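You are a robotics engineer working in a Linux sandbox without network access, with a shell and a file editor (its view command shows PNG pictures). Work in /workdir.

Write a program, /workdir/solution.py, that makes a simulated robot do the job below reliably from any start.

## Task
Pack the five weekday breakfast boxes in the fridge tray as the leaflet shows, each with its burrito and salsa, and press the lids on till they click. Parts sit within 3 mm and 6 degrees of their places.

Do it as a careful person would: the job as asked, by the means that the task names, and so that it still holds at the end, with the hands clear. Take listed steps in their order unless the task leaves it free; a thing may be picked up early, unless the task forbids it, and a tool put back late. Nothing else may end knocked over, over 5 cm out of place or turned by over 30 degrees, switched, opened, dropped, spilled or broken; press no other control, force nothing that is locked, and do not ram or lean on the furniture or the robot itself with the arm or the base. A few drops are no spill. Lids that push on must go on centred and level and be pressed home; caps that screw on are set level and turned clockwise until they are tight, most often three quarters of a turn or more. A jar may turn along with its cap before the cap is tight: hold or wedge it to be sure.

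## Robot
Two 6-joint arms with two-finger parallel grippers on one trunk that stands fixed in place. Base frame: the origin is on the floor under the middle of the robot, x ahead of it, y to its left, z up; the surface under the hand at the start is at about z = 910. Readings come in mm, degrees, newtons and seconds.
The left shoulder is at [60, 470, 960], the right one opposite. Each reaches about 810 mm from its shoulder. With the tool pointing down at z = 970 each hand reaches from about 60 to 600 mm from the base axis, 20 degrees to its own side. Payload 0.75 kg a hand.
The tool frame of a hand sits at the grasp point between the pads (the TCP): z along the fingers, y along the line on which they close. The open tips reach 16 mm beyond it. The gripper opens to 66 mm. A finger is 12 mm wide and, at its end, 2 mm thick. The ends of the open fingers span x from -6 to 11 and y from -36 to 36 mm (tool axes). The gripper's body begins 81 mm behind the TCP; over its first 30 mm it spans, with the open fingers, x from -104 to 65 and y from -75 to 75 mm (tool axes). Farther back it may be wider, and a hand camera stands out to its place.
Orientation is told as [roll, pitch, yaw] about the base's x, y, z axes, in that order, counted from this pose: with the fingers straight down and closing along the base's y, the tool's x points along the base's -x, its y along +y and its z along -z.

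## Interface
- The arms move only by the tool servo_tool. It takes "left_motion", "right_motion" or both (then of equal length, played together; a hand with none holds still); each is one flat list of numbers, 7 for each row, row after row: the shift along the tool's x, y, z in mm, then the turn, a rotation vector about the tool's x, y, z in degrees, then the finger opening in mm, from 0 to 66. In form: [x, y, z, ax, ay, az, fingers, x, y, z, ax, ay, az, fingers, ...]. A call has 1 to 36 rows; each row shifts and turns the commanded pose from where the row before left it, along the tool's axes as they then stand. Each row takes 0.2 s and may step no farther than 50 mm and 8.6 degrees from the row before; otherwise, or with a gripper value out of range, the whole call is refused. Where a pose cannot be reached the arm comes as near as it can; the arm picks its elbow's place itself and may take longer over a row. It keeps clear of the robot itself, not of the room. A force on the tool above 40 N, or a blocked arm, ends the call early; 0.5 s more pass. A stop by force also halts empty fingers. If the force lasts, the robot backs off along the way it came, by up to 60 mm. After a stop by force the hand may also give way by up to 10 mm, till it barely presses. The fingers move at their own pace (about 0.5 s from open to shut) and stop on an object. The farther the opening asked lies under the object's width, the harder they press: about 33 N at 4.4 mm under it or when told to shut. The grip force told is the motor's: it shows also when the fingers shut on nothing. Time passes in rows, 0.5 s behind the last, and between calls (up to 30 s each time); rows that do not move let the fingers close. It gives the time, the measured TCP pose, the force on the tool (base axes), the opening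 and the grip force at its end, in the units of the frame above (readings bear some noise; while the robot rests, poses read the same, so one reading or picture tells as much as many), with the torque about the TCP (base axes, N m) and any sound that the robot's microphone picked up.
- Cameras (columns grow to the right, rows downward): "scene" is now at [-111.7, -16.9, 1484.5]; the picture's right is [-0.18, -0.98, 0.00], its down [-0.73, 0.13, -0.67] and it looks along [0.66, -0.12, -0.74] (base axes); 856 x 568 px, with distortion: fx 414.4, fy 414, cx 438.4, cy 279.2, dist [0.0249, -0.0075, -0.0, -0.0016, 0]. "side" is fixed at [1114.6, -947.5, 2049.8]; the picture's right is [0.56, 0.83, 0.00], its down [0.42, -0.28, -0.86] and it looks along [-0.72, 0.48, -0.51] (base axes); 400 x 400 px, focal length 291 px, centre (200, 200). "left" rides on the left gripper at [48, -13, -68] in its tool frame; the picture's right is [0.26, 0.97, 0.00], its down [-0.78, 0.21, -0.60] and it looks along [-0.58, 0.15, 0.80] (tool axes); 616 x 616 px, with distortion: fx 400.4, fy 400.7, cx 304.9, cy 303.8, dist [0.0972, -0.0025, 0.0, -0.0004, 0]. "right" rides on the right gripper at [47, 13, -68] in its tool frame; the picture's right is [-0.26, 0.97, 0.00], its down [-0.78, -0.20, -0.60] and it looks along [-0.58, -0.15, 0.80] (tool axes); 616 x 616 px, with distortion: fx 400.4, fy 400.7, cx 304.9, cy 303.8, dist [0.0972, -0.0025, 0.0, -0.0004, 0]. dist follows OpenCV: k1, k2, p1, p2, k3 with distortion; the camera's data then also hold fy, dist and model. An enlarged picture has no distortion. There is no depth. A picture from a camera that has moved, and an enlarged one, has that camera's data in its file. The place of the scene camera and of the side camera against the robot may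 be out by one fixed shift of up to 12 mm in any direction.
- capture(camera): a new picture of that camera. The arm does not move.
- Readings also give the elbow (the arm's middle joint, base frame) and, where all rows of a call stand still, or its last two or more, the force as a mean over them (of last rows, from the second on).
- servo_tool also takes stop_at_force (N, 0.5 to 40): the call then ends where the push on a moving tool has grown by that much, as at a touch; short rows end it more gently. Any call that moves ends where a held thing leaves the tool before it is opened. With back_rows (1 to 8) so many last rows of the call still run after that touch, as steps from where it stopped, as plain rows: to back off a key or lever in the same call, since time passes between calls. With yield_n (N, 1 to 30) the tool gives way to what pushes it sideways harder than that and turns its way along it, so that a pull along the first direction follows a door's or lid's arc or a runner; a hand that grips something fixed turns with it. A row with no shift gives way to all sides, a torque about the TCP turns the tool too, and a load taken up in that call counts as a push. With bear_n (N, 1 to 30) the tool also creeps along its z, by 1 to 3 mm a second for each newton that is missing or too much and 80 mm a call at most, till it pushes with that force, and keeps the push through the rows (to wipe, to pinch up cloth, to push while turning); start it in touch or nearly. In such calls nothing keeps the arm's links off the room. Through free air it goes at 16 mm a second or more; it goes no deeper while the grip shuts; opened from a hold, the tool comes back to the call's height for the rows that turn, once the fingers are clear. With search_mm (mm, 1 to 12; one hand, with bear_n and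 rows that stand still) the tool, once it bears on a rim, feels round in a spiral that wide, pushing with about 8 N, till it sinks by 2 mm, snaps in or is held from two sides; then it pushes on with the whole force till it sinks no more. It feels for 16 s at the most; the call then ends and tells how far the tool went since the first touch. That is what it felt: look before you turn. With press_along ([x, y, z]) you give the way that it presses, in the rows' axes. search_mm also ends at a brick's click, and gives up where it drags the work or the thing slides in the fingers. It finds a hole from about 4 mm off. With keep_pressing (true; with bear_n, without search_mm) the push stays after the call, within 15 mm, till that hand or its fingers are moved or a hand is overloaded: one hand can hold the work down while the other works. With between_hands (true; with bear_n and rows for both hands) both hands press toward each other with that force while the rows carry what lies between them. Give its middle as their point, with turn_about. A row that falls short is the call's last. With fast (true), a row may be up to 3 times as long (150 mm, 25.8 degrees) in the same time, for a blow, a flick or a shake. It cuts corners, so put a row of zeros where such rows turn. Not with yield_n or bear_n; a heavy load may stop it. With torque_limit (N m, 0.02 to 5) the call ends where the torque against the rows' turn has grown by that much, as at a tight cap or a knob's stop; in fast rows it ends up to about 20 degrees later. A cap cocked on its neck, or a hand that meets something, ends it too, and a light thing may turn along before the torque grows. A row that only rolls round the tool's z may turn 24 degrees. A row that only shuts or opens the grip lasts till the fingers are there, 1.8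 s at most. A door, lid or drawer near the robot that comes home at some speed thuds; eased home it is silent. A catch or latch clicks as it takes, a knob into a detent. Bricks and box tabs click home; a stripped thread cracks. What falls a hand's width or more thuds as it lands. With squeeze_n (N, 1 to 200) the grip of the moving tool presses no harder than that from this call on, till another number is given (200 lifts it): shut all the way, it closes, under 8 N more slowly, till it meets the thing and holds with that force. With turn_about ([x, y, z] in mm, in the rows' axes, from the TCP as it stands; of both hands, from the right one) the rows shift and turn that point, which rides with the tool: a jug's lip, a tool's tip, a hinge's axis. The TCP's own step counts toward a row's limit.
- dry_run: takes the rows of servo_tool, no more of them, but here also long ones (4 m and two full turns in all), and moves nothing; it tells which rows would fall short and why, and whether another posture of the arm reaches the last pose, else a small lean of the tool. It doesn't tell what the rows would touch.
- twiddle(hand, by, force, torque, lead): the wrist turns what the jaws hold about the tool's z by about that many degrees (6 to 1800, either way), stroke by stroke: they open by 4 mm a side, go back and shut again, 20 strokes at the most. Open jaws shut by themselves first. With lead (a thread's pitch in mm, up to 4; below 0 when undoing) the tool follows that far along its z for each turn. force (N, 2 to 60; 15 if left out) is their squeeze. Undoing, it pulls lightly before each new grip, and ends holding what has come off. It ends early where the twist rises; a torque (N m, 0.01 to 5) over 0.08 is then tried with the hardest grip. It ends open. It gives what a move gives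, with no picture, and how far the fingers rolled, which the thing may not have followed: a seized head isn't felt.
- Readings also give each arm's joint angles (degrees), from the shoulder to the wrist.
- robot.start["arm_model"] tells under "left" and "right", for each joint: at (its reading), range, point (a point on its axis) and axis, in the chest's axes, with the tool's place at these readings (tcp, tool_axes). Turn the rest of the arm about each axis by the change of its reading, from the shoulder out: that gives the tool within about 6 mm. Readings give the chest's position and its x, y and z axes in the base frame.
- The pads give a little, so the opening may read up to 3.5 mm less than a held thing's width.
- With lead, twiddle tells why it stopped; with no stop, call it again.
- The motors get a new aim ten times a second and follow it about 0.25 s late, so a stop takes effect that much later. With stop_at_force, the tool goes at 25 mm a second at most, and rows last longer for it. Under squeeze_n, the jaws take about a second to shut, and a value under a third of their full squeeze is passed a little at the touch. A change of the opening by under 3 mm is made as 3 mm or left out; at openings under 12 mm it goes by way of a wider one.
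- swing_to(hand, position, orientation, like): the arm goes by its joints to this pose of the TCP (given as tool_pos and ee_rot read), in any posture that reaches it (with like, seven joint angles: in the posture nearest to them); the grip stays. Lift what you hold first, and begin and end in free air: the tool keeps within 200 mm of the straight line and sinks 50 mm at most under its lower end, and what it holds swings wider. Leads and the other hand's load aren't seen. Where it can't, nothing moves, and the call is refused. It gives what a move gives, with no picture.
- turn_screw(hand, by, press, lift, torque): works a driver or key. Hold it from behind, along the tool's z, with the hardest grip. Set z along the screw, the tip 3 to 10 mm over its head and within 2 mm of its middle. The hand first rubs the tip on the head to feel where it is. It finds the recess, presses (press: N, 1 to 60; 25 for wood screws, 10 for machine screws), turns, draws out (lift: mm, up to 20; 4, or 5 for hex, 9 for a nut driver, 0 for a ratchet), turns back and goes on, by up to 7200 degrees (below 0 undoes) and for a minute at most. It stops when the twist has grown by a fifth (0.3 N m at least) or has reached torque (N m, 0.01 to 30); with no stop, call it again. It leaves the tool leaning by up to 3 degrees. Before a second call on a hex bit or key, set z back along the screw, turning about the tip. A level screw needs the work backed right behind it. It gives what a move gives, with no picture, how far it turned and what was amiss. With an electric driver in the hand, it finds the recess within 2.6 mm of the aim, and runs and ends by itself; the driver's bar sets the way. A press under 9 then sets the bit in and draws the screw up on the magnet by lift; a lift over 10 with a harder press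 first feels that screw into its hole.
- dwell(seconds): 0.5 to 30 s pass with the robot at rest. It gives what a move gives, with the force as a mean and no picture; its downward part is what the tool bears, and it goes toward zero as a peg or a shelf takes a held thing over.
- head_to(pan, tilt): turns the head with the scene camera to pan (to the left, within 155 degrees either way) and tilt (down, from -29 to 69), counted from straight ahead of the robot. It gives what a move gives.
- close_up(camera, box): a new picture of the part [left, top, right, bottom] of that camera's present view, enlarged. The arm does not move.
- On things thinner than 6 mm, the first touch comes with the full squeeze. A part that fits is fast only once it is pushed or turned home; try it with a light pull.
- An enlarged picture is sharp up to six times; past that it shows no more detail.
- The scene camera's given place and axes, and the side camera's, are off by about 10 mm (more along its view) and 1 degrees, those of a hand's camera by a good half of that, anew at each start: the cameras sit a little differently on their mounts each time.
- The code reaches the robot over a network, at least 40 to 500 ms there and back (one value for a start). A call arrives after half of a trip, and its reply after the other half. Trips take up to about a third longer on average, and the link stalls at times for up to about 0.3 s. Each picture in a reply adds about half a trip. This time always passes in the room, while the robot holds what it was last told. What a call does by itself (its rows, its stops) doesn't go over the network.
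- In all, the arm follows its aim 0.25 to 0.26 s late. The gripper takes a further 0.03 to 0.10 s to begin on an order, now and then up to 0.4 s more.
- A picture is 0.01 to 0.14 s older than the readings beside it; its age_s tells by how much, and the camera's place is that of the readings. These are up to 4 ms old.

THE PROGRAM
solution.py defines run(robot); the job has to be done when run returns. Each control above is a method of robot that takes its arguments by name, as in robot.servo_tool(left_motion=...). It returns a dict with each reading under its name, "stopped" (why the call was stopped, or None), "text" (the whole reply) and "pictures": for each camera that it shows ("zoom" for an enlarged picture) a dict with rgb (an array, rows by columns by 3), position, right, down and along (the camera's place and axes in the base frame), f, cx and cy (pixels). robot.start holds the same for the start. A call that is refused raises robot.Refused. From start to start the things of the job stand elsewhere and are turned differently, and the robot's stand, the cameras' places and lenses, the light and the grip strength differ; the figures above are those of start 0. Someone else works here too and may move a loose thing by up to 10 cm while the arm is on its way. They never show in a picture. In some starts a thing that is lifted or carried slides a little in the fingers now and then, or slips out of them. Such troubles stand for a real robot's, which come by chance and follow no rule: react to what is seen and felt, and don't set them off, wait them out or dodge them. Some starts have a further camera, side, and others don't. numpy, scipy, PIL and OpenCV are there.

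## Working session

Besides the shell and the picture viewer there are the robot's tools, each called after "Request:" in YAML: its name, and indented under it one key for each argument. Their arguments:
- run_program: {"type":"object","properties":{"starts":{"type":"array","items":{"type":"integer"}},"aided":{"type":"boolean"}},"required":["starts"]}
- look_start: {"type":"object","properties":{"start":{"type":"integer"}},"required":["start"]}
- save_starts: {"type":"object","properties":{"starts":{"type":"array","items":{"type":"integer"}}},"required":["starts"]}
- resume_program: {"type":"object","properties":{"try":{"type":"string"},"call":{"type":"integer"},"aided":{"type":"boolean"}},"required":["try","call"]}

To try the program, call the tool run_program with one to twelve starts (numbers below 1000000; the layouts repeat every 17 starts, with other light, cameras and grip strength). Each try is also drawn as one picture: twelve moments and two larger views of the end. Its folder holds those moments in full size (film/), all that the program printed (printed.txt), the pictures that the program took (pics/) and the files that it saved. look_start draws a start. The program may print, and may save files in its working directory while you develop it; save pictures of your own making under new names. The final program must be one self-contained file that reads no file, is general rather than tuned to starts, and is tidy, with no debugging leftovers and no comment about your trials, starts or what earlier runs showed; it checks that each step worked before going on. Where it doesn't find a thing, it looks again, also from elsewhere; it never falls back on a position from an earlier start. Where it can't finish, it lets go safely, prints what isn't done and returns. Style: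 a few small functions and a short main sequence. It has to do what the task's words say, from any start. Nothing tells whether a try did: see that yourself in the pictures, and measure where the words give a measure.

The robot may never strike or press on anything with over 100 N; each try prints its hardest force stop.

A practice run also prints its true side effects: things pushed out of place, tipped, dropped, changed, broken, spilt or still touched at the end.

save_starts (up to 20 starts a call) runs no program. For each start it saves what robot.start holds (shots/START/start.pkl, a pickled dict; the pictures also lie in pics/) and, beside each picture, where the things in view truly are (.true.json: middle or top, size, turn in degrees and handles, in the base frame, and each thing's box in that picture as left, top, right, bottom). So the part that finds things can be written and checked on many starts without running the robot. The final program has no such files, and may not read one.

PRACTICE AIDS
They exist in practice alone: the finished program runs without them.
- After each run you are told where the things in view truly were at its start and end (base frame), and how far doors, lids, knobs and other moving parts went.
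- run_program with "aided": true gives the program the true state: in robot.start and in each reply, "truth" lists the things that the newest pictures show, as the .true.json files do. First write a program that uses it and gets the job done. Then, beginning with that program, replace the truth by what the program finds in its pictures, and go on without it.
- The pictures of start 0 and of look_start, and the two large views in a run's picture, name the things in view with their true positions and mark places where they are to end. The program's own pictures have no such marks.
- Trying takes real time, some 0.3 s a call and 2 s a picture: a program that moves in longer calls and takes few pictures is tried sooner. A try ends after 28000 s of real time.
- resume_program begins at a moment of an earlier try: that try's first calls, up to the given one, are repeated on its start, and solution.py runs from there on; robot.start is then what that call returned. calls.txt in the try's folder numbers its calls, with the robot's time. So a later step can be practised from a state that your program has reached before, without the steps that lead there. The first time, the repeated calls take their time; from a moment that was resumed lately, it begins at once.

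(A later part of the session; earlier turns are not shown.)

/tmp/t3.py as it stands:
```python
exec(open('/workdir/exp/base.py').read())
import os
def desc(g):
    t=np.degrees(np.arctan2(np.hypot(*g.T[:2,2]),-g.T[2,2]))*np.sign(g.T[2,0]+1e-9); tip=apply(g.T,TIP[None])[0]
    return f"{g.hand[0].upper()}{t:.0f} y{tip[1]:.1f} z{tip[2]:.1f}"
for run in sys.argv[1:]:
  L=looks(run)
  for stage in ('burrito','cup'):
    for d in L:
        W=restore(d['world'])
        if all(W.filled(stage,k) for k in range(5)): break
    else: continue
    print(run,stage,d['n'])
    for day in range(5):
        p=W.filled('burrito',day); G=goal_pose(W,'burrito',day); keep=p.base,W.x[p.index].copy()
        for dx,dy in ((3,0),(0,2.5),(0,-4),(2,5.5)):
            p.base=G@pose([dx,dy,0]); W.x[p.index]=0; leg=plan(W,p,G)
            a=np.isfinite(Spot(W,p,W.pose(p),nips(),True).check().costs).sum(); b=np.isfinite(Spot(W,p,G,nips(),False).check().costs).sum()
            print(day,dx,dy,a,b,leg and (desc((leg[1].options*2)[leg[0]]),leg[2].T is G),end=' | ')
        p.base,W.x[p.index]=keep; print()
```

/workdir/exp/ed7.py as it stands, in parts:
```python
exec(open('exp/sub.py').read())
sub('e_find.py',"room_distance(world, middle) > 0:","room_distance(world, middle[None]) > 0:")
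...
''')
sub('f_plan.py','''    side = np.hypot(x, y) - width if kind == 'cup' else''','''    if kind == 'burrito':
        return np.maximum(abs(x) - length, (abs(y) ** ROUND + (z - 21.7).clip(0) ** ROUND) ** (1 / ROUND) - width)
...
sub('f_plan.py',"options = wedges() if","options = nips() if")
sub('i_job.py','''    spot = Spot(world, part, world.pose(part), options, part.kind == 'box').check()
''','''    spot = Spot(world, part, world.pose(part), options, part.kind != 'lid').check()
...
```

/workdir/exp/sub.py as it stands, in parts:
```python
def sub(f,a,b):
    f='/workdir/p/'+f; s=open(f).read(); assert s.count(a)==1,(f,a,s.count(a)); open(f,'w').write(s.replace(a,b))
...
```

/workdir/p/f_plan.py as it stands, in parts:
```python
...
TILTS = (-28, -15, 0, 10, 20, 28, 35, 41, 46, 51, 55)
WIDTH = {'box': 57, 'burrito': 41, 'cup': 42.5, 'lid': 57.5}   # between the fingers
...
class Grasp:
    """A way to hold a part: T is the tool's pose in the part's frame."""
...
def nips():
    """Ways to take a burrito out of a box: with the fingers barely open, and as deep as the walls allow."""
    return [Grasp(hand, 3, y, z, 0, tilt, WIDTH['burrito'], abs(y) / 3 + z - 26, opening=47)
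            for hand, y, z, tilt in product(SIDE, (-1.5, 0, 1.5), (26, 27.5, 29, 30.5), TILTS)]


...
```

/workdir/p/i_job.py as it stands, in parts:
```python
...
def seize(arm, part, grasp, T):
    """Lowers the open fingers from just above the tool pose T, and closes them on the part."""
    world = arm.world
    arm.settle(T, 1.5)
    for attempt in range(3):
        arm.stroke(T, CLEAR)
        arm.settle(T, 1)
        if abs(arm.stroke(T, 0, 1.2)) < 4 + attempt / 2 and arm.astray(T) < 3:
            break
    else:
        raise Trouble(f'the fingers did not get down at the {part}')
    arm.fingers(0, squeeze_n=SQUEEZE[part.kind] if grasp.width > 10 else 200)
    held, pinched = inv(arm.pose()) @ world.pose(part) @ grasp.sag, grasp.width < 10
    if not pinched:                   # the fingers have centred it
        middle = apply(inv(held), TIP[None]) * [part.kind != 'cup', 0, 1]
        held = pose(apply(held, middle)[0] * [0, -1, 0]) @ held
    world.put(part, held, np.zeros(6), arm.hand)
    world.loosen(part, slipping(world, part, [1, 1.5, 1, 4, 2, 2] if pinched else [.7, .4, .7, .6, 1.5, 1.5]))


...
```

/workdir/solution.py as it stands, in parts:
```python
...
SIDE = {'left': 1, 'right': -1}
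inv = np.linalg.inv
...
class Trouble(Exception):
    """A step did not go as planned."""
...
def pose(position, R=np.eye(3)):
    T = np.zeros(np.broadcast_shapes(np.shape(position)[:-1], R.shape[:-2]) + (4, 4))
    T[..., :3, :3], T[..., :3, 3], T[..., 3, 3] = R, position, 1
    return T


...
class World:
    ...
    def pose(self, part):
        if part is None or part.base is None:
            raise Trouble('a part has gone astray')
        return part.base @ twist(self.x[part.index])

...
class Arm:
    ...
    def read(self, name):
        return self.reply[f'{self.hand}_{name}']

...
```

```bash
cd /workdir; python3 - <<'EOF'
exec(open('exp/sub.py').read())
sub('f_plan.py','''    """Ways to take a burrito out of a box: with the fingers barely open, and as deep as the walls allow."""
    return [Grasp(hand, 3, y, z, 0, tilt, WIDTH['burrito'], abs(y) / 3 + z - 26, opening=47)
            for hand, y, z, tilt in product(SIDE, (-1.5, 0, 1.5), (26, 27.5, 29, 30.5), TILTS)]''',
'''    """Ways to take a burrito out of a box: with the fingers barely open, and no deeper than the box's rim."""
    return [Grasp(hand, x, 0, 30.3, 0, tilt, WIDTH['burrito'], cost, opening=47)
            for hand, (x, cost), tilt in product(SIDE, ((3, 0), (-5, 3)), TILTS)]''')
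sub('i_job.py','''    held, pinched = inv(arm.pose())''','''    if grasp in nips() and arm.read('opening') > grasp.width + .8:
        raise Trouble(f'the fingers have caught the wall of the box with the {part}')
    held, pinched = inv(arm.pose())''')
EOF
python3 /tmp/t3.py 038_start130 | cut -c1-200; cat p/[a-y]_*.py > solution.py; python3 exp/smoke.py 30 | tail -2; awk 'length>120' solution.py; cat exp/smoke.py | head -40; cat exp/job_sim.py | head -60
```

```text
038_start130 burrito 605
0 3 0 14 14 ('L41 y0.0 z33.5', True) | 0 0 2.5 15 14 ('L41 y0.0 z33.5', True) | 0 0 -4 14 14 ('L41 y0.0 z33.5', True) | 0 2 5.5 15 14 ('L41 y0.0 z33.5', True) | 
1 3 0 6 7 ('L55 y0.0 z34.3', True) | 1 0 2.5 7 7 ('L55 y0.0 z34.3', True) | 1 0 -4 7 7 ('L55 y0.0 z34.3', True) | 1 2 5.5 6 7 ('L55 y0.0 z34.3', True) | 
2 3 0 11 12 ('R46 y0.0 z33.8', True) | 2 0 2.5 11 12 ('R46 y0.0 z33.8', True) | 2 0 -4 13 12 ('R46 y0.0 z33.8', True) | 2 2 5.5 11 12 ('R46 y0.0 z33.8', True) | 
3 3 0 19 19 ('R35 y0.0 z33.1', True) | 3 0 2.5 19 19 ('R35 y0.0 z33.1', True) | 3 0 -4 19 19 ('R35 y0.0 z33.1', True) | 3 2 5.5 18 19 ('R35 y0.0 z33.1', True) | 
4 3 0 19 20 ('R28 y0.0 z32.6', True) | 4 0 2.5 19 20 ('R28 y0.0 z32.6', True) | 4 0 -4 19 20 ('R28 y0.0 z32.6', True) | 4 2 5.5 18 20 ('R28 y0.0 z32.6', True) | 
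038_start130 cup 772
0 3 0 14 14 ('L41 y0.0 z33.5', True) | 0 0 2.5 14 14 ('L41 y0.0 z33.5', True) | 0 0 -4 14 14 ('L41 y0.0 z33.5', True) | 0 2 5.5 15 14 ('L41 y0.0 z33.5', True) | 
1 3 0 6 7 ('L55 y0.0 z34.3', True) | 1 0 2.5 7 7 ('L55 y0.0 z34.3', True) | 1 0 -4 7 7 ('L55 y0.0 z34.3', True) | 1 2 5.5 6 7 ('L55 y0.0 z34.3', True) | 
2 3 0 11 12 ('R46 y0.0 z33.8', True) | 2 0 2.5 11 12 ('R46 y0.0 z33.8', True) | 2 0 -4 13 12 ('R46 y0.0 z33.8', True) | 2 2 5.5 11 12 ('R46 y0.0 z33.8', True) | 
3 3 0 19 19 ('R35 y0.0 z33.1', True) | 3 0 2.5 19 19 ('R35 y0.0 z33.1', True) | 3 0 -4 19 19 ('R35 y0.0 z33.1', True) | 3 2 5.5 18 19 ('R35 y0.0 z33.1', True) | 
4 3 0 23 23 ('R28 y0.0 z32.6', True) | 4 0 2.5 23 23 ('R28 y0.0 z32.6', True) | 4 0 -4 23 23 ('R28 y0.0 z32.6', True) | 4 2 5.5 23 23 ('R28 y0.0 z32.6', True) | 
smoke ok
# runs the built solution.py for a while on a kinematic stand-in that replays the pictures of a real try
import os,runpy,sys
exec(open('/workdir/exp/base.py').read()); exec(open('/workdir/exp/fake.py').read())
L=looks('017_start4'); os.makedirs('/tmp/smoke',exist_ok=True); os.chdir('/tmp/smoke')
class Stop(BaseException): pass
class F(Fake):
    n=0
    def capture(s,camera):
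        s.n+=1
        if s.n>int(sys.argv[1]): raise Stop
        if camera not in SIDE: return s.reply()
        q=inverse(camera,s.T[camera]); d=min((d for d in L if d['hand']==camera),key=lambda d:norm(joints(d['reply'],camera)-q))
        pic=dict(d['pic']); pic['rgb']=cv2.imdecode(pic['rgb'],1); return dict(s.reply(),pictures={camera:pic})
    def dwell(s,seconds): return s.reply()
try: runpy.run_path('/workdir/solution.py')['run'](F(4))
except Stop: print('smoke ok')
# whole job on a kinematic stand-in: checks planning and paths
import os
src=open('/workdir/exp/plan_sim.py').read().split("if __name__")[0]; exec(src); exec(open('/workdir/exp/fake.py').read())
GIVE=GIVE*0; FRICTION=FRICTION*0
Arm.command=lambda s,q,sense=0,push=0:q
def sim(st,seed=0):
    rng=np.random.default_rng(seed+st); W=layout(st); R=Fake(st); out=[]; worst=[99,99]
    boxes=[p for p in W.known() if p.kind=='box']; src=layout((st+5+seed)%17 if (st+5+seed)%17!=11 else 0); ty=W.tray.base[1,3]
    for lid,b in zip([p for p in W.parts if p.kind=='lid'],[p for p in src.known() if p.kind=='box']):
        for k in range(100):
            T=pose([b.base[0,3],min(ty-240,-340)-rng.uniform(0,200),910],turn(2,-heading(b.base)))
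            if all(distance(o.kind,apply(inv(W.pose(o)),apply(T,hull_points('lid')))).min()>8 for o in W.known()): break
        W.put(lid,T,resting(1,1))
    for p in W.known(): p.base=pose([float(os.environ.get('SHIFT',0)),0,0])@p.base
    W.leaflet=leaflet_span(W); arms={h:Arm(R,W,h) for h in SIDE}; truth={}
    def look(s):
        for p,T in truth.items():
            if p.base is None: W.put(p,T,resting(1,1))
        return {p:1 for p in W.known()}
    Arm.look=look; g=globals(); g['track']=lambda *a:None; g['vagueness']=lambda a,p:0; g['holds']=lambda a,gr:True
    def fingers(s,o,**k):
        s.opening=o if o else getattr(s,'want',3); s.send([None]*2)
    Arm.fingers=fingers
    def mypick(arm,part,grasp,*T): arm.want=grasp.width; out.append(f'{part.kind[:3]}:{desc(grasp,0)}'); _pick(arm,part,grasp,*T)
    def mydrag(arms,lid):
        for a in arms.values(): a.want=3
        T=W.pose(lid); w=np.array([450,450*np.sign(T[1,3]),910])-T[:3,3]; truth[lid]=pose(w*min(1,(120 if lid.kind=='lid' else 70)/norm(w)))@T; out.append('DRAG(%.0f,%.0f,%.0f)'%(*T[:2,3],heading(T))); _drag(arms,lid)
    def travel(s,T):
        n=len(R.trace); _travel(s,T); tr=np.array([t for h,t in R.trace[n:]]); pts=np.vstack([hand_points(s.opening)[0]]+([apply(W.pose(s.load()),hull_points(s.load().kind))] if s.load() else []))
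        c=clearance(W,apply(tr,pts)).min(1)[min(4,len(tr)-1):].min(); worst[0]=min(worst[0],c)
        if c<3:
            C=clearance(W,apply(tr,pts)); C[:min(4,len(tr)-1)]=99; i,j=np.unravel_index(C.argmin(),C.shape)
            out.append('CLOSE%.0f[%d/%d %s at %s]'%(c,i,len(tr),pts[j].round().astype(int).tolist(),apply(tr[i],pts[j][None])[0].round().astype(int).tolist()))
    def bear(s,f): s.world.clicks+=1
    g['pick']=mypick; g['drag']=mydrag; Arm.travel=travel; Arm.bear=bear; g['print']=lambda *a:out.append('['+' '.join(map(str,a))+']')
    for arm in arms.values(): arm.swing(inverse(arm.hand,vantage(arm.hand,380,SIDE[arm.hand]*440,1230,SIDE[arm.hand]*30,25)))
    def myrecover(arms):
        for a in arms.values():
            if a.load(): p=a.load(); W.put(p,a.origin@W.pose(p),resting(1,1))
    g["recover"]=myrecover
    persist(arms,advance,90); persist(arms,stand_clear,3); out+=['NOT DONE '+str(p) for p in W.parts[1:] if p.day is None]
    del g['print']; return out,R.t,worst
_pick,_drag,_travel=pick,drag,Arm.travel
for st in map(int,sys.argv[2:]):
    t=time.time(); out,T,worst=sim(st,int(sys.argv[1])); print(st,' '.join(out),'T=%.0f'%T,'clear %.0f'%worst[0],'cpu %.0f'%(time.time()-t),flush=True)
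```

```bash
cd /workdir; timeout 100 python3 exp/job_sim.py 0 3 | cut -c1-400; cp solution.py exp/solution_042.py; cp -r p exp/p_042; grep -n "dlog\|_dcall" solution.py | head -3
```

```text
3 box:L0/41 box:R-30/41 box:L15/41 box:R-45/35 box:Lp-81/41 box:Lp81/35 box:L-60/35 box:L-15/35 bur:R3/28 bur:R3/28 bur:R3/41 bur:L-7/55 bur:L3/41 cup:R0/51 cup:R0/41 cup:R0/35 cup:R0/35 cup:R0/28 lid:R-30/28 lid:L-30/35 lid:R-45/46 lid:R-30/35 lid:R-30/28 DRAG(790,-359,-119) lid:R-30/35 T=1086 clear 4 cpu 33
```

Request:
run_program:
  starts: [212,213,214,215,216,217,218,219,220,221,222,223]

```text
start 212: the program ran to its end; ended at 2072 s after 871 calls; force stops 0; side effects: none; picture: runs/042_start212/film.png
truly, at the start (base frame, mm): fridge tray middle [551.0, 37.0, 918.0], turned -90.0 degrees; breakfast box middle [435.0, 405.0, 926.0], turned -178.0 degrees; red-taped burrito middle [374.0, 252.0, 931.0], turned -85.0 degrees; salsa cup middle [303.0, -113.0, 930.0], turned 179.0 degrees; breakfast box middle [622.0, 407.0, 926.0], turned 6.0 degrees; green-taped burrito middle [378.0, -32.0, 931.0], turned -94.0 degrees; salsa cup middle [385.0, -101.0, 930.0], turned -95.0 degrees; breakfast box middle [790.0, 382.0, 926.0], turned 29.0 degrees; red-taped burrito middle [356.0, 99.0, 931.0], turned -95.0 degrees; salsa cup middle [399.0, -172.0, 930.0], turned -106.0 degrees; breakfast box middle [345.0, 404.0, 926.0], turned 178.0 degrees; green-taped burrito middle [358.0, 174.0, 931.0], turned -75.0 degrees; salsa cup middle [313.0, -206.0, 930.0], turned -99.0 degrees; breakfast box middle [536.0, 424.0, 926.0], turned 179.0 degrees; red-taped burrito middle [362.0, 33.0, 931.0], turned -88.0 degrees; salsa cup middle [442.0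, -243.0, 930.0], turned -65.0 degrees
truly, at the end (base frame, mm): fridge tray middle [551.0, 37.0, 918.0], turned -90.0 degrees; breakfast box middle [558.0, 209.0, 932.0], turned -90.0 degrees; red-taped burrito middle [583.0, 209.0, 941.0], turned -90.0 degrees; salsa cup middle [503.0, 123.0, 940.0], turned -144.0 degrees; breakfast box middle [560.0, 122.0, 932.0], turned -90.0 degrees; green-taped burrito middle [586.0, -49.0, 941.0], turned -90.0 degrees; salsa cup middle [501.0, 208.0, 940.0], turned -24.0 degrees; breakfast box middle [560.0, 36.0, 932.0], turned -90.0 degrees; red-taped burrito middle [583.0, 37.0, 941.0], turned -89.0 degrees; salsa cup middle [503.0, 36.0, 940.0], turned -70.0 degrees; breakfast box middle [560.0, -49.0, 932.0], turned -90.0 degrees; green-taped burrito middle [585.0, 122.0, 941.0], turned -90.0 degrees; salsa cup middle [504.0, -48.0, 940.0], turned -68.0 degrees; breakfast box middle [562.0, -134.0, 932.0], turned -89.0 degrees; red-taped burrito middle [588.0, -134.0, 941.0], turned -89.0 degrees; salsa cup middle [505.0, -135.0, 940.0], turned -63.0 degrees
Trying again: the yellow box does not go down
Trying again: the yellow box does not get over its place
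Trying again: a lid did not click
All five boxes are packed and their lids have clicked.

start 213: the program ran to its end; ended at 1594 s after 678 calls; force stops 0; side effects: none; picture: runs/042_start213/film.png
truly, at the start (base frame, mm): fridge tray middle [558.0, -86.0, 918.0], turned -90.0 degrees; breakfast box middle [438.0, 277.0, 926.0], turned -178.0 degrees; red-taped burrito middle [352.0, 141.0, 931.0], turned -94.0 degrees; salsa cup middle [291.0, -217.0, 930.0], turned -54.0 degrees; breakfast box middle [599.0, 282.0, 926.0], turned -177.0 degrees; green-taped burrito middle [340.0, -136.0, 931.0], turned -95.0 degrees; salsa cup middle [365.0, -202.0, 930.0], turned -90.0 degrees; breakfast box middle [728.0, 295.0, 926.0], turned 140.0 degrees; red-taped burrito middle [365.0, -2.0, 931.0], turned -85.0 degrees; salsa cup middle [313.0, -285.0, 930.0], turned -92.0 degrees; breakfast box middle [336.0, 303.0, 926.0], turned 175.0 degrees; green-taped burrito middle [376.0, 75.0, 931.0], turned -89.0 degrees; salsa cup middle [306.0, -349.0, 930.0], turned 166.0 degrees; breakfast box middle [518.0, 291.0, 926.0], turned -178.0 degrees; red-taped burrito middle [375.0, -66.0, 931.0], turned -92.0 degrees; salsa cup middle [397.0, -351.0, 930.0], turned 173.0 degrees
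truly, at the end (base frame, mm): fridge tray middle [558.0, -86.0, 918.0], turned -90.0 degrees; breakfast box middle [566.0, 86.0, 932.0], turned -90.0 degrees; red-taped burrito middle [591.0, 86.0, 941.0], turned -90.0 degrees; salsa cup middle [509.0, -1.0, 940.0], turned -3.0 degrees; breakfast box middle [567.0, -1.0, 932.0], turned -90.0 degrees; green-taped burrito middle [592.0, -172.0, 941.0], turned -90.0 degrees; salsa cup middle [509.0, 86.0, 940.0], turned -52.0 degrees; breakfast box middle [566.0, -88.0, 932.0], turned -90.0 degrees; red-taped burrito middle [592.0, -88.0, 941.0], turned -89.0 degrees; salsa cup middle [511.0, -86.0, 940.0], turned -22.0 degrees; breakfast box middle [567.0, -172.0, 932.0], turned -90.0 degrees; green-taped burrito middle [591.0, 0.0, 941.0], turned -90.0 degrees; salsa cup middle [509.0, -173.0, 940.0], turned 169.0 degrees; breakfast box middle [567.0, -258.0, 932.0], turned -90.0 degrees; red-taped burrito middle [592.0, -259.0, 941.0], turned -91.0 degrees; salsa cup middle [510.0, -257.0, 940.0], turned 142.0 degrees
All five boxes are packed and their lids have clicked.

start 214: the program ran to its end; ended at 1870 s after 830 calls; force stops 0; side effects: none; picture: runs/042_start214/film.png
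truly, at the start (base frame, mm): fridge tray middle [546.0, -74.0, 918.0], turned -90.0 degrees; breakfast box middle [436.0, 308.0, 926.0], turned -179.0 degrees; red-taped burrito middle [345.0, 143.0, 931.0], turned -86.0 degrees; salsa cup middle [322.0, -234.0, 930.0], turned 8.0 degrees; breakfast box middle [612.0, 305.0, 926.0], turned 176.0 degrees; green-taped burrito middle [348.0, -137.0, 931.0], turned -88.0 degrees; salsa cup middle [404.0, -226.0, 930.0], turned -93.0 degrees; breakfast box middle [714.0, 256.0, 926.0], turned 8.0 degrees; red-taped burrito middle [343.0, 3.0, 931.0], turned -101.0 degrees; salsa cup middle [325.0, -310.0, 930.0], turned 100.0 degrees; breakfast box middle [350.0, 327.0, 926.0], turned 175.0 degrees; green-taped burrito middle [374.0, 81.0, 931.0], turned -89.0 degrees; salsa cup middle [616.0, -558.0, 930.0], turned -119.0 degrees; breakfast box middle [524.0, 313.0, 926.0], turned -176.0 degrees; red-taped burrito middle [349.0, -67.0, 931.0], turned -86.0 degrees; salsa cup middle [402.0, -345.0, 930.0], turned -58.0 degrees
truly, at the end (base frame, mm): fridge tray middle [547.0, -74.0, 918.0], turned -90.0 degrees; breakfast box middle [556.0, 99.0, 932.0], turned -90.0 degrees; red-taped burrito middle [581.0, 98.0, 941.0], turned -90.0 degrees; salsa cup middle [499.0, 12.0, 940.0], turned 65.0 degrees; breakfast box middle [555.0, 12.0, 932.0], turned -90.0 degrees; green-taped burrito middle [580.0, -159.0, 941.0], turned -90.0 degrees; salsa cup middle [498.0, 98.0, 940.0], turned -76.0 degrees; breakfast box middle [555.0, -75.0, 932.0], turned -90.0 degrees; red-taped burrito middle [580.0, -74.0, 941.0], turned -90.0 degrees; salsa cup middle [498.0, -74.0, 940.0], turned -155.0 degrees; breakfast box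 middle [554.0, -160.0, 932.0], turned -90.0 degrees; green-taped burrito middle [581.0, 13.0, 941.0], turned -90.0 degrees; salsa cup middle [498.0, -160.0, 940.0], turned -121.0 degrees; breakfast box middle [555.0, -246.0, 932.0], turned -91.0 degrees; red-taped burrito middle [580.0, -246.0, 941.0], turned -90.0 degrees; salsa cup middle [499.0, -245.0, 940.0], turned -136.0 degrees
Trying again: stopped in row 4 (right hand): the held thing left the tool; the commanded pose is now the measured one
Trying again: stopped in row 10 (right hand): the held thing left the tool; the commanded pose is now the measured one
Trying again: the clear lid does not go down
Trying again: the clear lid does not go down
All five boxes are packed and their lids have clicked.

start 215: the program ran to its end; ended at 1975 s after 914 calls; force stops 0; side effects: none; picture: runs/042_start215/film.png
truly, at the start (base frame, mm): fridge tray middle [546.0, -74.0, 918.0], turned -90.0 degrees; breakfast box middle [423.0, 358.0, 926.0], turned -9.0 degrees; red-taped burrito middle [356.0, 160.0, 931.0], turned -85.0 degrees; salsa cup middle [323.0, -199.0, 930.0], turned -72.0 degrees; breakfast box middle [603.0, 274.0, 926.0], turned 176.0 degrees; green-taped burrito middle [374.0, -132.0, 931.0], turned -89.0 degrees; salsa cup middle [402.0, -215.0, 930.0], turned -83.0 degrees; breakfast box middle [755.0, 344.0, 926.0], turned -55.0 degrees; red-taped burrito middle [374.0, 7.0, 931.0], turned -88.0 degrees; salsa cup middle [317.0, -266.0, 930.0], turned -99.0 degrees; breakfast box middle [315.0, 307.0, 926.0], turned 5.0 degrees; green-taped burrito middle [340.0, 79.0, 931.0], turned -90.0 degrees; salsa cup middle [319.0, -342.0, 930.0], turned -64.0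 degrees; breakfast box middle [518.0, 291.0, 926.0], turned -178.0 degrees; red-taped burrito middle [364.0, -59.0, 931.0], turned -92.0 degrees; salsa cup middle [422.0, -351.0, 930.0], turned 148.0 degrees
truly, at the end (base frame, mm): fridge tray middle [546.0, -74.0, 918.0], turned -90.0 degrees; breakfast box middle [556.0, 97.0, 932.0], turned -90.0 degrees; red-taped burrito middle [580.0, -247.0, 941.0], turned -91.0 degrees; salsa cup middle [499.0, 12.0, 940.0], turned -10.0 degrees; breakfast box middle [556.0, 12.0, 932.0], turned -90.0 degrees; green-taped burrito middle [580.0, -160.0, 941.0], turned -90.0 degrees; salsa cup middle [500.0, 98.0, 940.0], turned -31.0 degrees; breakfast box middle [555.0, -74.0, 932.0], turned -90.0 degrees; red-taped burrito middle [582.0, 97.0, 941.0], turned -90.0 degrees; salsa cup middle [499.0, -73.0, 940.0], turned -15.0 degrees; breakfast box middle [555.0, -160.0, 932.0], turned -90.0 degrees; green-taped burrito middle [582.0, 11.0, 941.0], turned -90.0 degrees; salsa cup middle [497.0, -160.0, 940.0], turned -64.0 degrees; breakfast box middle [556.0, -246.0, 932.0], turned -90.0 degrees; red-taped burrito middle [582.0, -74.0, 941.0], turned -90.0 degrees; salsa cup middle [499.0, -246.0, 940.0], turned 116.0 degrees
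Trying again: the red burrito is not where it was put
Trying again: the red burrito has moved
Trying again: the fingers missed the red burrito
Trying again: the red burrito has moved
Trying again: the fingers missed the red burrito
Trying again: the red burrito does not get over its place
Trying again: the red burrito does not get over its place
Trying again: the red burrito does not get over its place
Trying again: the red burrito does not get over its place
Trying again: the red burrito does not get over its place
Trying again: the clear lid has moved
All five boxes are packed and their lids have clicked.

start 216: the program ran to its end; ended at 1706 s after 695 calls; force stops 0; side effects: none; picture: runs/042_start216/film.png
truly, at the start (base frame, mm): fridge tray middle [546.0, 40.0, 918.0], turned -89.0 degrees; breakfast box middle [428.0, 398.0, 926.0], turned -177.0 degrees; red-taped burrito middle [364.0, 265.0, 931.0], turned -82.0 degrees; salsa cup middle [332.0, -114.0, 930.0], turned -90.0 degrees; breakfast box middle [604.0, 435.0, 926.0], turned -177.0 degrees; green-taped burrito middle [355.0, -48.0, 931.0], turned -93.0 degrees; salsa cup middle [395.0, -119.0, 930.0], turned -89.0 degrees; breakfast box middle [761.0, 362.0, 926.0], turned 114.0 degrees; red-taped burrito middle [339.0, 98.0, 931.0], turned -88.0 degrees; salsa cup middle [328.0, -179.0, 930.0], turned -170.0 degrees; breakfast box middle [348.0, 405.0, 926.0], turned 179.0 degrees; green-taped burrito middle [340.0, 159.0, 931.0], turned -91.0 degrees; salsa cup middle [319.0, -251.0, 930.0], turned -80.0 degrees; breakfast box middle [518.0, 384.0, 926.0], turned -178.0 degrees; red-taped burrito middle [371.0, 32.0, 931.0], turned -89.0 degrees; salsa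 cup middle [447.0, -240.0, 930.0], turned -110.0 degrees
truly, at the end (base frame, mm): fridge tray middle [546.0, 40.0, 918.0], turned -89.0 degrees; breakfast box middle [553.0, 212.0, 932.0], turned -89.0 degrees; red-taped burrito middle [577.0, 214.0, 941.0], turned -89.0 degrees; salsa cup middle [497.0, 125.0, 940.0], turned -52.0 degrees; breakfast box middle [553.0, 126.0, 932.0], turned -89.0 degrees; green-taped burrito middle [582.0, -46.0, 941.0], turned -89.0 degrees; salsa cup middle [496.0, 211.0, 940.0], turned -16.0 degrees; breakfast box middle [555.0, 42.0, 932.0], turned -89.0 degrees; red-taped burrito middle [580.0, 43.0, 941.0], turned -88.0 degrees; salsa cup middle [498.0, 40.0, 940.0], turned -139.0 degrees; breakfast box middle [556.0, -47.0, 932.0], turned -89.0 degrees; green-taped burrito middle [579.0, 126.0, 941.0], turned -89.0 degrees; salsa cup middle [500.0, -47.0, 940.0], turned -21.0 degrees; breakfast box middle [557.0, -132.0, 932.0], turned -89.0 degrees; red-taped burrito middle [583.0, -131.0, 941.0], turned -89.0 degrees; salsa cup middle [500.0, -132.0, 940.0], turned -150.0 degrees
Trying again: the fingers did not get down at the yellow box
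All five boxes are packed and their lids have clicked.

start 217: the program ran to its end; ended at 1517 s after 601 calls; force stops 0; side effects: none; picture: runs/042_start217/film.png
truly, at the start (base frame, mm): fridge tray middle [546.0, 58.0, 918.0], turned -89.0 degrees; breakfast box middle [425.0, 392.0, 926.0], turned 178.0 degrees; red-taped burrito middle [364.0, 255.0, 931.0], turned -80.0 degrees; salsa cup middle [304.0, -126.0, 930.0], turned 62.0 degrees; breakfast box middle [655.0, 391.0, 926.0], turned 166.0 degrees; green-taped burrito middle [359.0, -50.0, 931.0], turned -89.0 degrees; salsa cup middle [400.0, -111.0, 930.0], turned -86.0 degrees; breakfast box middle [795.0, 429.0, 926.0], turned 13.0 degrees; red-taped burrito middle [346.0, 97.0, 931.0], turned -92.0 degrees; salsa cup middle [367.0, -178.0, 930.0], turned -90.0 degrees; breakfast box middle [335.0, 415.0, 926.0], turned -173.0 degrees; green-taped burrito middle [345.0, 166.0, 931.0], turned -92.0 degrees; salsa cup middle [324.0, -244.0, 930.0], turned 69.0 degrees; breakfast box middle [560.0, 414.0, 926.0], turned -179.0 degrees; red-taped burrito middle [340.0, 34.0, 931.0], turned -87.0 degrees; salsa cup middle [435.0, -234.0, 930.0], turned 45.0 degrees
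truly, at the end (base frame, mm): fridge tray middle [546.0, 58.0, 918.0], turned -89.0 degrees; breakfast box middle [550.0, 229.0, 932.0], turned -89.0 degrees; red-taped burrito middle [576.0, 229.0, 941.0], turned -89.0 degrees; salsa cup middle [496.0, 143.0, 940.0], turned 143.0 degrees; breakfast box middle [553.0, 143.0, 932.0], turned -89.0 degrees; green-taped burrito middle [581.0, -27.0, 941.0], turned -89.0 degrees; salsa cup middle [494.0, 227.0, 940.0], turned 4.0 degrees; breakfast box middle [555.0, 57.0, 932.0], turned -89.0 degrees; red-taped burrito middle [581.0, 57.0, 941.0], turned -88.0 degrees; salsa cup middle [497.0, 55.0, 940.0], turned -23.0 degrees; breakfast box middle [556.0, -27.0, 932.0], turned -89.0 degrees; green-taped burrito middle [579.0, 144.0, 941.0], turned -89.0 degrees; salsa cup middle [361.0, -231.0, 930.0], turned 107.0 degrees; breakfast box middle [556.0, -115.0, 932.0], turned -89.0 degrees; red-taped burrito middle [582.0, -115.0, 941.0], turned -88.0 degrees; salsa cup middle [500.0, -116.0, 940.0], turned -1.0 degrees
Trying again: stopped in row 7 (right hand): the held thing left the tool; the commanded pose is now the measured one
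Not done: THU cup, THU lid, FRI lid

start 218: the program ran to its end; ended at 1499 s after 652 calls; force stops 0; side effects: none; picture: runs/042_start218/film.png
truly, at the start (base frame, mm): fridge tray middle [546.0, -74.0, 918.0], turned -90.0 degrees; breakfast box middle [429.0, 318.0, 926.0], turned -175.0 degrees; red-taped burrito middle [350.0, 167.0, 931.0], turned -87.0 degrees; salsa cup middle [303.0, -211.0, 930.0], turned -82.0 degrees; breakfast box middle [614.0, 278.0, 926.0], turned 177.0 degrees; green-taped burrito middle [357.0, -141.0, 931.0], turned -88.0 degrees; salsa cup middle [397.0, -216.0, 930.0], turned -98.0 degrees; breakfast box middle [762.0, 264.0, 926.0], turned -70.0 degrees; red-taped burrito middle [365.0, -3.0, 931.0], turned -95.0 degrees; salsa cup middle [332.0, -272.0, 930.0], turned -89.0 degrees; breakfast box middle [345.0, 325.0, 926.0], turned 179.0 degrees; green-taped burrito middle [358.0, 85.0, 931.0], turned -68.0 degrees; salsa cup middle [350.0, -339.0, 930.0], turned -85.0 degrees; breakfast box middle [522.0, 273.0, 926.0], turned 180.0 degrees; red-taped burrito middle [366.0, -81.0, 931.0], turned -89.0 degrees; salsa cup middle [451.0, -340.0, 930.0], turned 71.0 degrees
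truly, at the end (base frame, mm): fridge tray middle [546.0, -74.0, 918.0], turned -90.0 degrees; breakfast box middle [556.0, 99.0, 932.0], turned -90.0 degrees; red-taped burrito middle [581.0, 98.0, 941.0], turned -91.0 degrees; salsa cup middle [499.0, 13.0, 940.0], turned -32.0 degrees; breakfast box middle [556.0, 13.0, 932.0], turned -90.0 degrees; green-taped burrito middle [581.0, -160.0, 941.0], turned -90.0 degrees; salsa cup middle [499.0, 99.0, 940.0], turned -29.0 degrees; breakfast box middle [555.0, -73.0, 932.0], turned -90.0 degrees; red-taped burrito middle [580.0, -74.0, 941.0], turned -90.0 degrees; salsa cup middle [498.0, -73.0, 940.0], turned -18.0 degrees; breakfast box middle [555.0, -160.0, 932.0], turned -90.0 degrees; green-taped burrito middle [581.0, 12.0, 941.0], turned -91.0 degrees; salsa cup middle [497.0, -159.0, 940.0], turned -39.0 degrees; breakfast box middle [553.0, -246.0, 932.0], turned -91.0 degrees; red-taped burrito middle [578.0, -245.0, 941.0], turned -90.0 degrees; salsa cup middle [497.0, -245.0, 940.0], turned 41.0 degrees
Trying again: the red cup has moved
All five boxes are packed and their lids have clicked.

start 219: the program ran to its end; ended at 1840 s after 760 calls; force stops 0; side effects: none; picture: runs/042_start219/film.png
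truly, at the start (base frame, mm): fridge tray middle [556.0, -82.0, 918.0], turned -90.0 degrees; breakfast box middle [427.0, 293.0, 926.0], turned 174.0 degrees; salsa cup middle [316.0, -209.0, 930.0], turned -99.0 degrees; breakfast box middle [675.0, 255.0, 926.0], turned 161.0 degrees; green-taped burrito middle [368.0, -145.0, 931.0], turned -87.0 degrees; salsa cup middle [409.0, -214.0, 930.0], turned -101.0 degrees; breakfast box middle [812.0, 255.0, 926.0], turned -167.0 degrees; red-taped burrito middle [376.0, 3.0, 931.0], turned -82.0 degrees; salsa cup middle [407.0, -277.0, 930.0], turned -2.0 degrees; breakfast box middle [333.0, 303.0, 926.0], turned -176.0 degrees; salsa cup middle [328.0, -326.0, 930.0], turned 57.0 degrees; breakfast box middle [531.0, 279.0, 926.0], turned -179.0 degrees; red-taped burrito middle [374.0, -71.0, 931.0], turned -84.0 degrees; salsa cup middle [414.0, -336.0, 930.0], turned -91.0 degrees; box lid middle [340.0, -470.0, 924.0], turned 2.0 degrees; box lid middle [436.0, -520.0, 924.0], turned -1.0 degrees
truly, at the end (base frame, mm): fridge tray middle [556.0, -82.0, 918.0], turned -90.0 degrees; breakfast box middle [563.0, 90.0, 932.0], turned -90.0 degrees; red-taped burrito middle [589.0, 90.0, 941.0], turned -90.0 degrees; salsa cup middle [508.0, 3.0, 940.0], turned -49.0 degrees; breakfast box middle [566.0, 4.0, 932.0], turned -89.0 degrees; green-taped burrito middle [590.0, -167.0, 941.0], turned -90.0 degrees; salsa cup middle [507.0, 91.0, 940.0], turned -48.0 degrees; breakfast box middle [564.0, -82.0, 932.0], turned -90.0 degrees; red-taped burrito middle [590.0, -82.0, 941.0], turned -90.0 degrees; salsa cup middle [507.0, -83.0, 940.0], turned 73.0 degrees; breakfast box middle [565.0, -168.0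, 932.0], turned -89.0 degrees; green-taped burrito middle [591.0, 4.0, 941.0], turned -89.0 degrees; salsa cup middle [508.0, -168.0, 940.0], turned 58.0 degrees; breakfast box middle [565.0, -253.0, 932.0], turned -90.0 degrees; red-taped burrito middle [591.0, -253.0, 941.0], turned -90.0 degrees; salsa cup middle [509.0, -254.0, 940.0], turned -93.0 degrees
truly, parts that move: far cabinet right top drawer slides from 0 (shut) to 360 (open) mm: 0 at the start, 0 to 0 on the way, 0 at the end; far cabinet left drawer slides from 0 (shut) to 360 (open) mm: 0 at the start, 0 to 0 on the way, 0 at the end
Trying again: the blue box does not go down
All five boxes are packed and their lids have clicked.

start 220: the program ran to its end; ended at 1606 s after 714 calls; force stops 0; side effects: none; picture: runs/042_start220/film.png
truly, at the start (base frame, mm): fridge tray middle [546.0, -74.0, 918.0], turned -90.0 degrees; breakfast box middle [416.0, 307.0, 926.0], turned -179.0 degrees; red-taped burrito middle [367.0, 157.0, 931.0], turned -81.0 degrees; salsa cup middle [310.0, -211.0, 930.0], turned 26.0 degrees; breakfast box middle [608.0, 312.0, 926.0], turned 177.0 degrees; green-taped burrito middle [362.0, -141.0, 931.0], turned -91.0 degrees; salsa cup middle [387.0, -223.0, 930.0], turned -109.0 degrees; breakfast box middle [743.0, 245.0, 926.0], turned -121.0 degrees; red-taped burrito middle [345.0, 2.0, 931.0], turned -80.0 degrees; salsa cup middle [462.0, -335.0, 930.0], turned -169.0 degrees; breakfast box middle [320.0, 402.0, 926.0], turned 165.0 degrees; green-taped burrito middle [347.0, 85.0, 931.0], turned -90.0 degrees; salsa cup middle [304.0, -283.0, 930.0], turned -105.0 degrees; breakfast box middle [523.0, 322.0, 926.0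], turned 176.0 degrees; red-taped burrito middle [372.0, -78.0, 931.0], turned -85.0 degrees; salsa cup middle [377.0, -337.0, 930.0], turned 24.0 degrees
truly, at the end (base frame, mm): fridge tray middle [547.0, -74.0, 918.0], turned -90.0 degrees; breakfast box middle [556.0, 97.0, 932.0], turned -90.0 degrees; red-taped burrito middle [581.0, 97.0, 941.0], turned -91.0 degrees; salsa cup middle [499.0, 13.0, 940.0], turned 84.0 degrees; breakfast box middle [556.0, 14.0, 932.0], turned -90.0 degrees; green-taped burrito middle [581.0, -159.0, 941.0], turned -90.0 degrees; salsa cup middle [499.0, 98.0, 940.0], turned -59.0 degrees; breakfast box middle [554.0, -74.0, 932.0], turned -90.0 degrees; red-taped burrito middle [580.0, -74.0, 941.0], turned -90.0 degrees; salsa cup middle [498.0, -74.0, 940.0], turned -127.0 degrees; breakfast box middle [555.0, -159.0, 932.0], turned -90.0 degrees; green-taped burrito middle [581.0, 12.0, 941.0], turned -90.0 degrees; salsa cup middle [499.0, -158.0, 940.0], turned -126.0 degrees; breakfast box middle [555.0, -245.0, 932.0], turned -90.0 degrees; red-taped burrito middle [579.0, -244.0, 941.0], turned -90.0 degrees; salsa cup middle [497.0, -246.0, 940.0], turned 21.0 degrees
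Trying again: the blue box has moved
Trying again: the clear lid does not go down
All five boxes are packed and their lids have clicked.

start 221: the program ran to its end; ended at 1912 s after 764 calls; force stops 0; side effects: none; picture: runs/042_start221/film.png
truly, at the start (base frame, mm): fridge tray middle [546.0, -74.0, 918.0], turned -90.0 degrees; breakfast box middle [434.0, 292.0, 926.0], turned -178.0 degrees; red-taped burrito middle [359.0, 158.0, 931.0], turned -98.0 degrees; salsa cup middle [329.0, -268.0, 930.0], turned 153.0 degrees; breakfast box middle [620.0, 261.0, 926.0], turned 177.0 degrees; green-taped burrito middle [371.0, -130.0, 931.0], turned -91.0 degrees; salsa cup middle [367.0, -193.0, 930.0], turned -77.0 degrees; breakfast box middle [734.0, 276.0, 926.0], turned 9.0 degrees; red-taped burrito middle [352.0, 0.0, 931.0], turned -92.0 degrees; salsa cup middle [402.0, -269.0, 930.0], turned -170.0 degrees; breakfast box middle [337.0, 303.0, 926.0], turned 171.0 degrees; green-taped burrito middle [362.0, 74.0, 931.0], turned -95.0 degrees; salsa cup middle [286.0, -386.0, 930.0], turned 150.0 degrees; breakfast box middle [520.0, 285.0, 926.0], turned 179.0 degrees; red-taped burrito middle [364.0, -71.0, 931.0], turned -89.0 degrees; salsa cup middle [403.0, -345.0, 930.0], turned 102.0 degrees
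truly, at the end (base frame, mm): fridge tray middle [547.0, -74.0, 918.0], turned -90.0 degrees; breakfast box middle [555.0, 100.0, 932.0], turned -90.0 degrees; red-taped burrito middle [581.0, 99.0, 941.0], turned -90.0 degrees; salsa cup middle [500.0, 13.0, 940.0], turned -169.0 degrees; breakfast box middle [557.0, 13.0, 932.0], turned -89.0 degrees; green-taped burrito middle [581.0, -159.0, 941.0], turned -90.0 degrees; salsa cup middle [498.0, 99.0, 940.0], turned -26.0 degrees; breakfast box middle [554.0, -74.0, 932.0], turned -91.0 degrees; red-taped burrito middle [579.0, -74.0, 941.0], turned -90.0 degrees; salsa cup middle [498.0, -73.0, 940.0], turned -106.0 degrees; breakfast box middle [555.0, -159.0, 932.0], turned -90.0 degrees; green-taped burrito middle [583.0, 13.0, 941.0], turned -90.0 degrees; salsa cup middle [499.0, -159.0, 940.0], turned -171.0 degrees; breakfast box middle [556.0, -246.0, 932.0], turned -90.0 degrees; red-taped burrito middle [582.0, -245.0, 941.0], turned -90.0 degrees; salsa cup middle [499.0, -245.0, 940.0], turned 112.0 degrees
Trying again: the green box has moved
Trying again: stopped in row 7 (right hand): the held thing left the tool; the commanded pose is now the measured one
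Trying again: the clear lid does not go down
All five boxes are packed and their lids have clicked.

start 222: the program ran to its end; ended at 1529 s after 662 calls; force stops 0; side effects: none; picture: runs/042_start222/film.png
truly, at the start (base frame, mm): fridge tray middle [547.0, 26.0, 918.0], turned -90.0 degrees; breakfast box middle [448.0, 406.0, 926.0], turned -179.0 degrees; red-taped burrito middle [355.0, 247.0, 931.0], turned -87.0 degrees; salsa cup middle [342.0, -119.0, 930.0], turned -96.0 degrees; breakfast box middle [705.0, 444.0, 926.0], turned 14.0 degrees; green-taped burrito middle [368.0, -56.0, 931.0], turned -90.0 degrees; salsa cup middle [403.0, -131.0, 930.0], turned -95.0 degrees; breakfast box middle [774.0, 304.0, 926.0], turned -88.0 degrees; red-taped burrito middle [353.0, 113.0, 931.0], turned -86.0 degrees; salsa cup middle [391.0, -229.0, 930.0], turned -98.0 degrees; breakfast box middle [350.0, 386.0, 926.0], turned -13.0 degrees; green-taped burrito middle [370.0, 180.0, 931.0], turned -85.0 degrees; salsa cup middle [324.0, -219.0, 930.0], turned -65.0 degrees; breakfast box middle [586.0, 380.0, 926.0], turned -19.0 degrees; red-taped burrito middle [342.0, 30.0, 931.0], turned -86.0 degrees; salsa cup middle [461.0, -228.0, 930.0], turned -165.0 degrees
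truly, at the end (base frame, mm): fridge tray middle [547.0, 26.0, 918.0], turned -90.0 degrees; breakfast box middle [556.0, 198.0, 932.0], turned -90.0 degrees; red-taped burrito middle [581.0, 198.0, 941.0], turned -90.0 degrees; salsa cup middle [499.0, 112.0, 940.0], turned -78.0 degrees; breakfast box middle [555.0, 113.0, 932.0], turned -90.0 degrees; green-taped burrito middle [581.0, -59.0, 941.0], turned -89.0 degrees; salsa cup middle [499.0, 198.0, 940.0], turned -21.0 degrees; breakfast box middle [557.0, 25.0, 932.0], turned -90.0 degrees; red-taped burrito middle [581.0, 25.0, 941.0], turned -90.0 degrees; salsa cup middle [499.0, 26.0, 940.0], turned -54.0 degrees; breakfast box middle [555.0, -59.0, 932.0], turned -90.0 degrees; green-taped burrito middle [581.0, 113.0, 941.0], turned -90.0 degrees; salsa cup middle [498.0, -59.0, 940.0], turned 21.0 degrees; breakfast box middle [555.0, -145.0, 932.0], turned -90.0 degrees; red-taped burrito middle [580.0, -146.0, 941.0], turned -89.0 degrees; salsa cup middle [499.0, -145.0, 940.0], turned 170.0 degrees
Trying again: the clear lid has moved
All five boxes are packed and their lids have clicked.

start 223: the program ran to its end; ended at 1757 s after 766 calls; force stops 0; side effects: none; picture: runs/042_start223/film.png
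truly, at the start (base frame, mm): fridge tray middle [548.0, -85.0, 918.0], turned -89.0 degrees; breakfast box middle [421.0, 309.0, 926.0], turned -174.0 degrees; red-taped burrito middle [354.0, 160.0, 931.0], turned -95.0 degrees; salsa cup middle [328.0, -209.0, 930.0], turned -80.0 degrees; breakfast box middle [632.0, 254.0, 926.0], turned 167.0 degrees; green-taped burrito middle [359.0, -137.0, 931.0], turned -79.0 degrees; salsa cup middle [399.0, -208.0, 930.0], turned -88.0 degrees; breakfast box middle [784.0, 241.0, 926.0], turned -58.0 degrees; red-taped burrito middle [367.0, 6.0, 931.0], turned -95.0 degrees; salsa cup middle [402.0, -342.0, 930.0], turned -81.0 degrees; breakfast box middle [317.0, 350.0, 926.0], turned -169.0 degrees; green-taped burrito middle [349.0, 74.0, 931.0], turned -97.0 degrees; salsa cup middle [310.0, -346.0, 930.0], turned -92.0 degrees; breakfast box middle [516.0, 279.0, 926.0], turned -177.0 degrees; red-taped burrito middle [346.0, -66.0, 931.0], turned -90.0 degrees; salsa cup middle [306.0, -277.0, 930.0], turned -168.0 degrees
truly, at the end (base frame, mm): fridge tray middle [548.0, -85.0, 918.0], turned -89.0 degrees; breakfast box middle [555.0, 86.0, 932.0], turned -90.0 degrees; red-taped burrito middle [581.0, 86.0, 941.0], turned -90.0 degrees; salsa cup middle [500.0, 0.0, 940.0], turned -3.0 degrees; breakfast box middle [558.0, 2.0, 932.0], turned -90.0 degrees; green-taped burrito middle [583.0, -171.0, 941.0], turned -89.0 degrees; salsa cup middle [498.0, 84.0, 940.0], turned -47.0 degrees; breakfast box middle [558.0, -84.0, 932.0], turned -89.0 degrees; red-taped burrito middle [583.0, -84.0, 941.0], turned -89.0 degrees; salsa cup middle [501.0, -85.0, 940.0], turned -29.0 degrees; breakfast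 box middle [559.0, -171.0, 932.0], turned -89.0 degrees; green-taped burrito middle [583.0, 2.0, 941.0], turned -89.0 degrees; salsa cup middle [502.0, -172.0, 940.0], turned -42.0 degrees; breakfast box middle [559.0, -258.0, 932.0], turned -90.0 degrees; red-taped burrito middle [583.0, -258.0, 941.0], turned -89.0 degrees; salsa cup middle [503.0, -258.0, 940.0], turned -156.0 degrees
All five boxes are packed and their lids have clicked.
```

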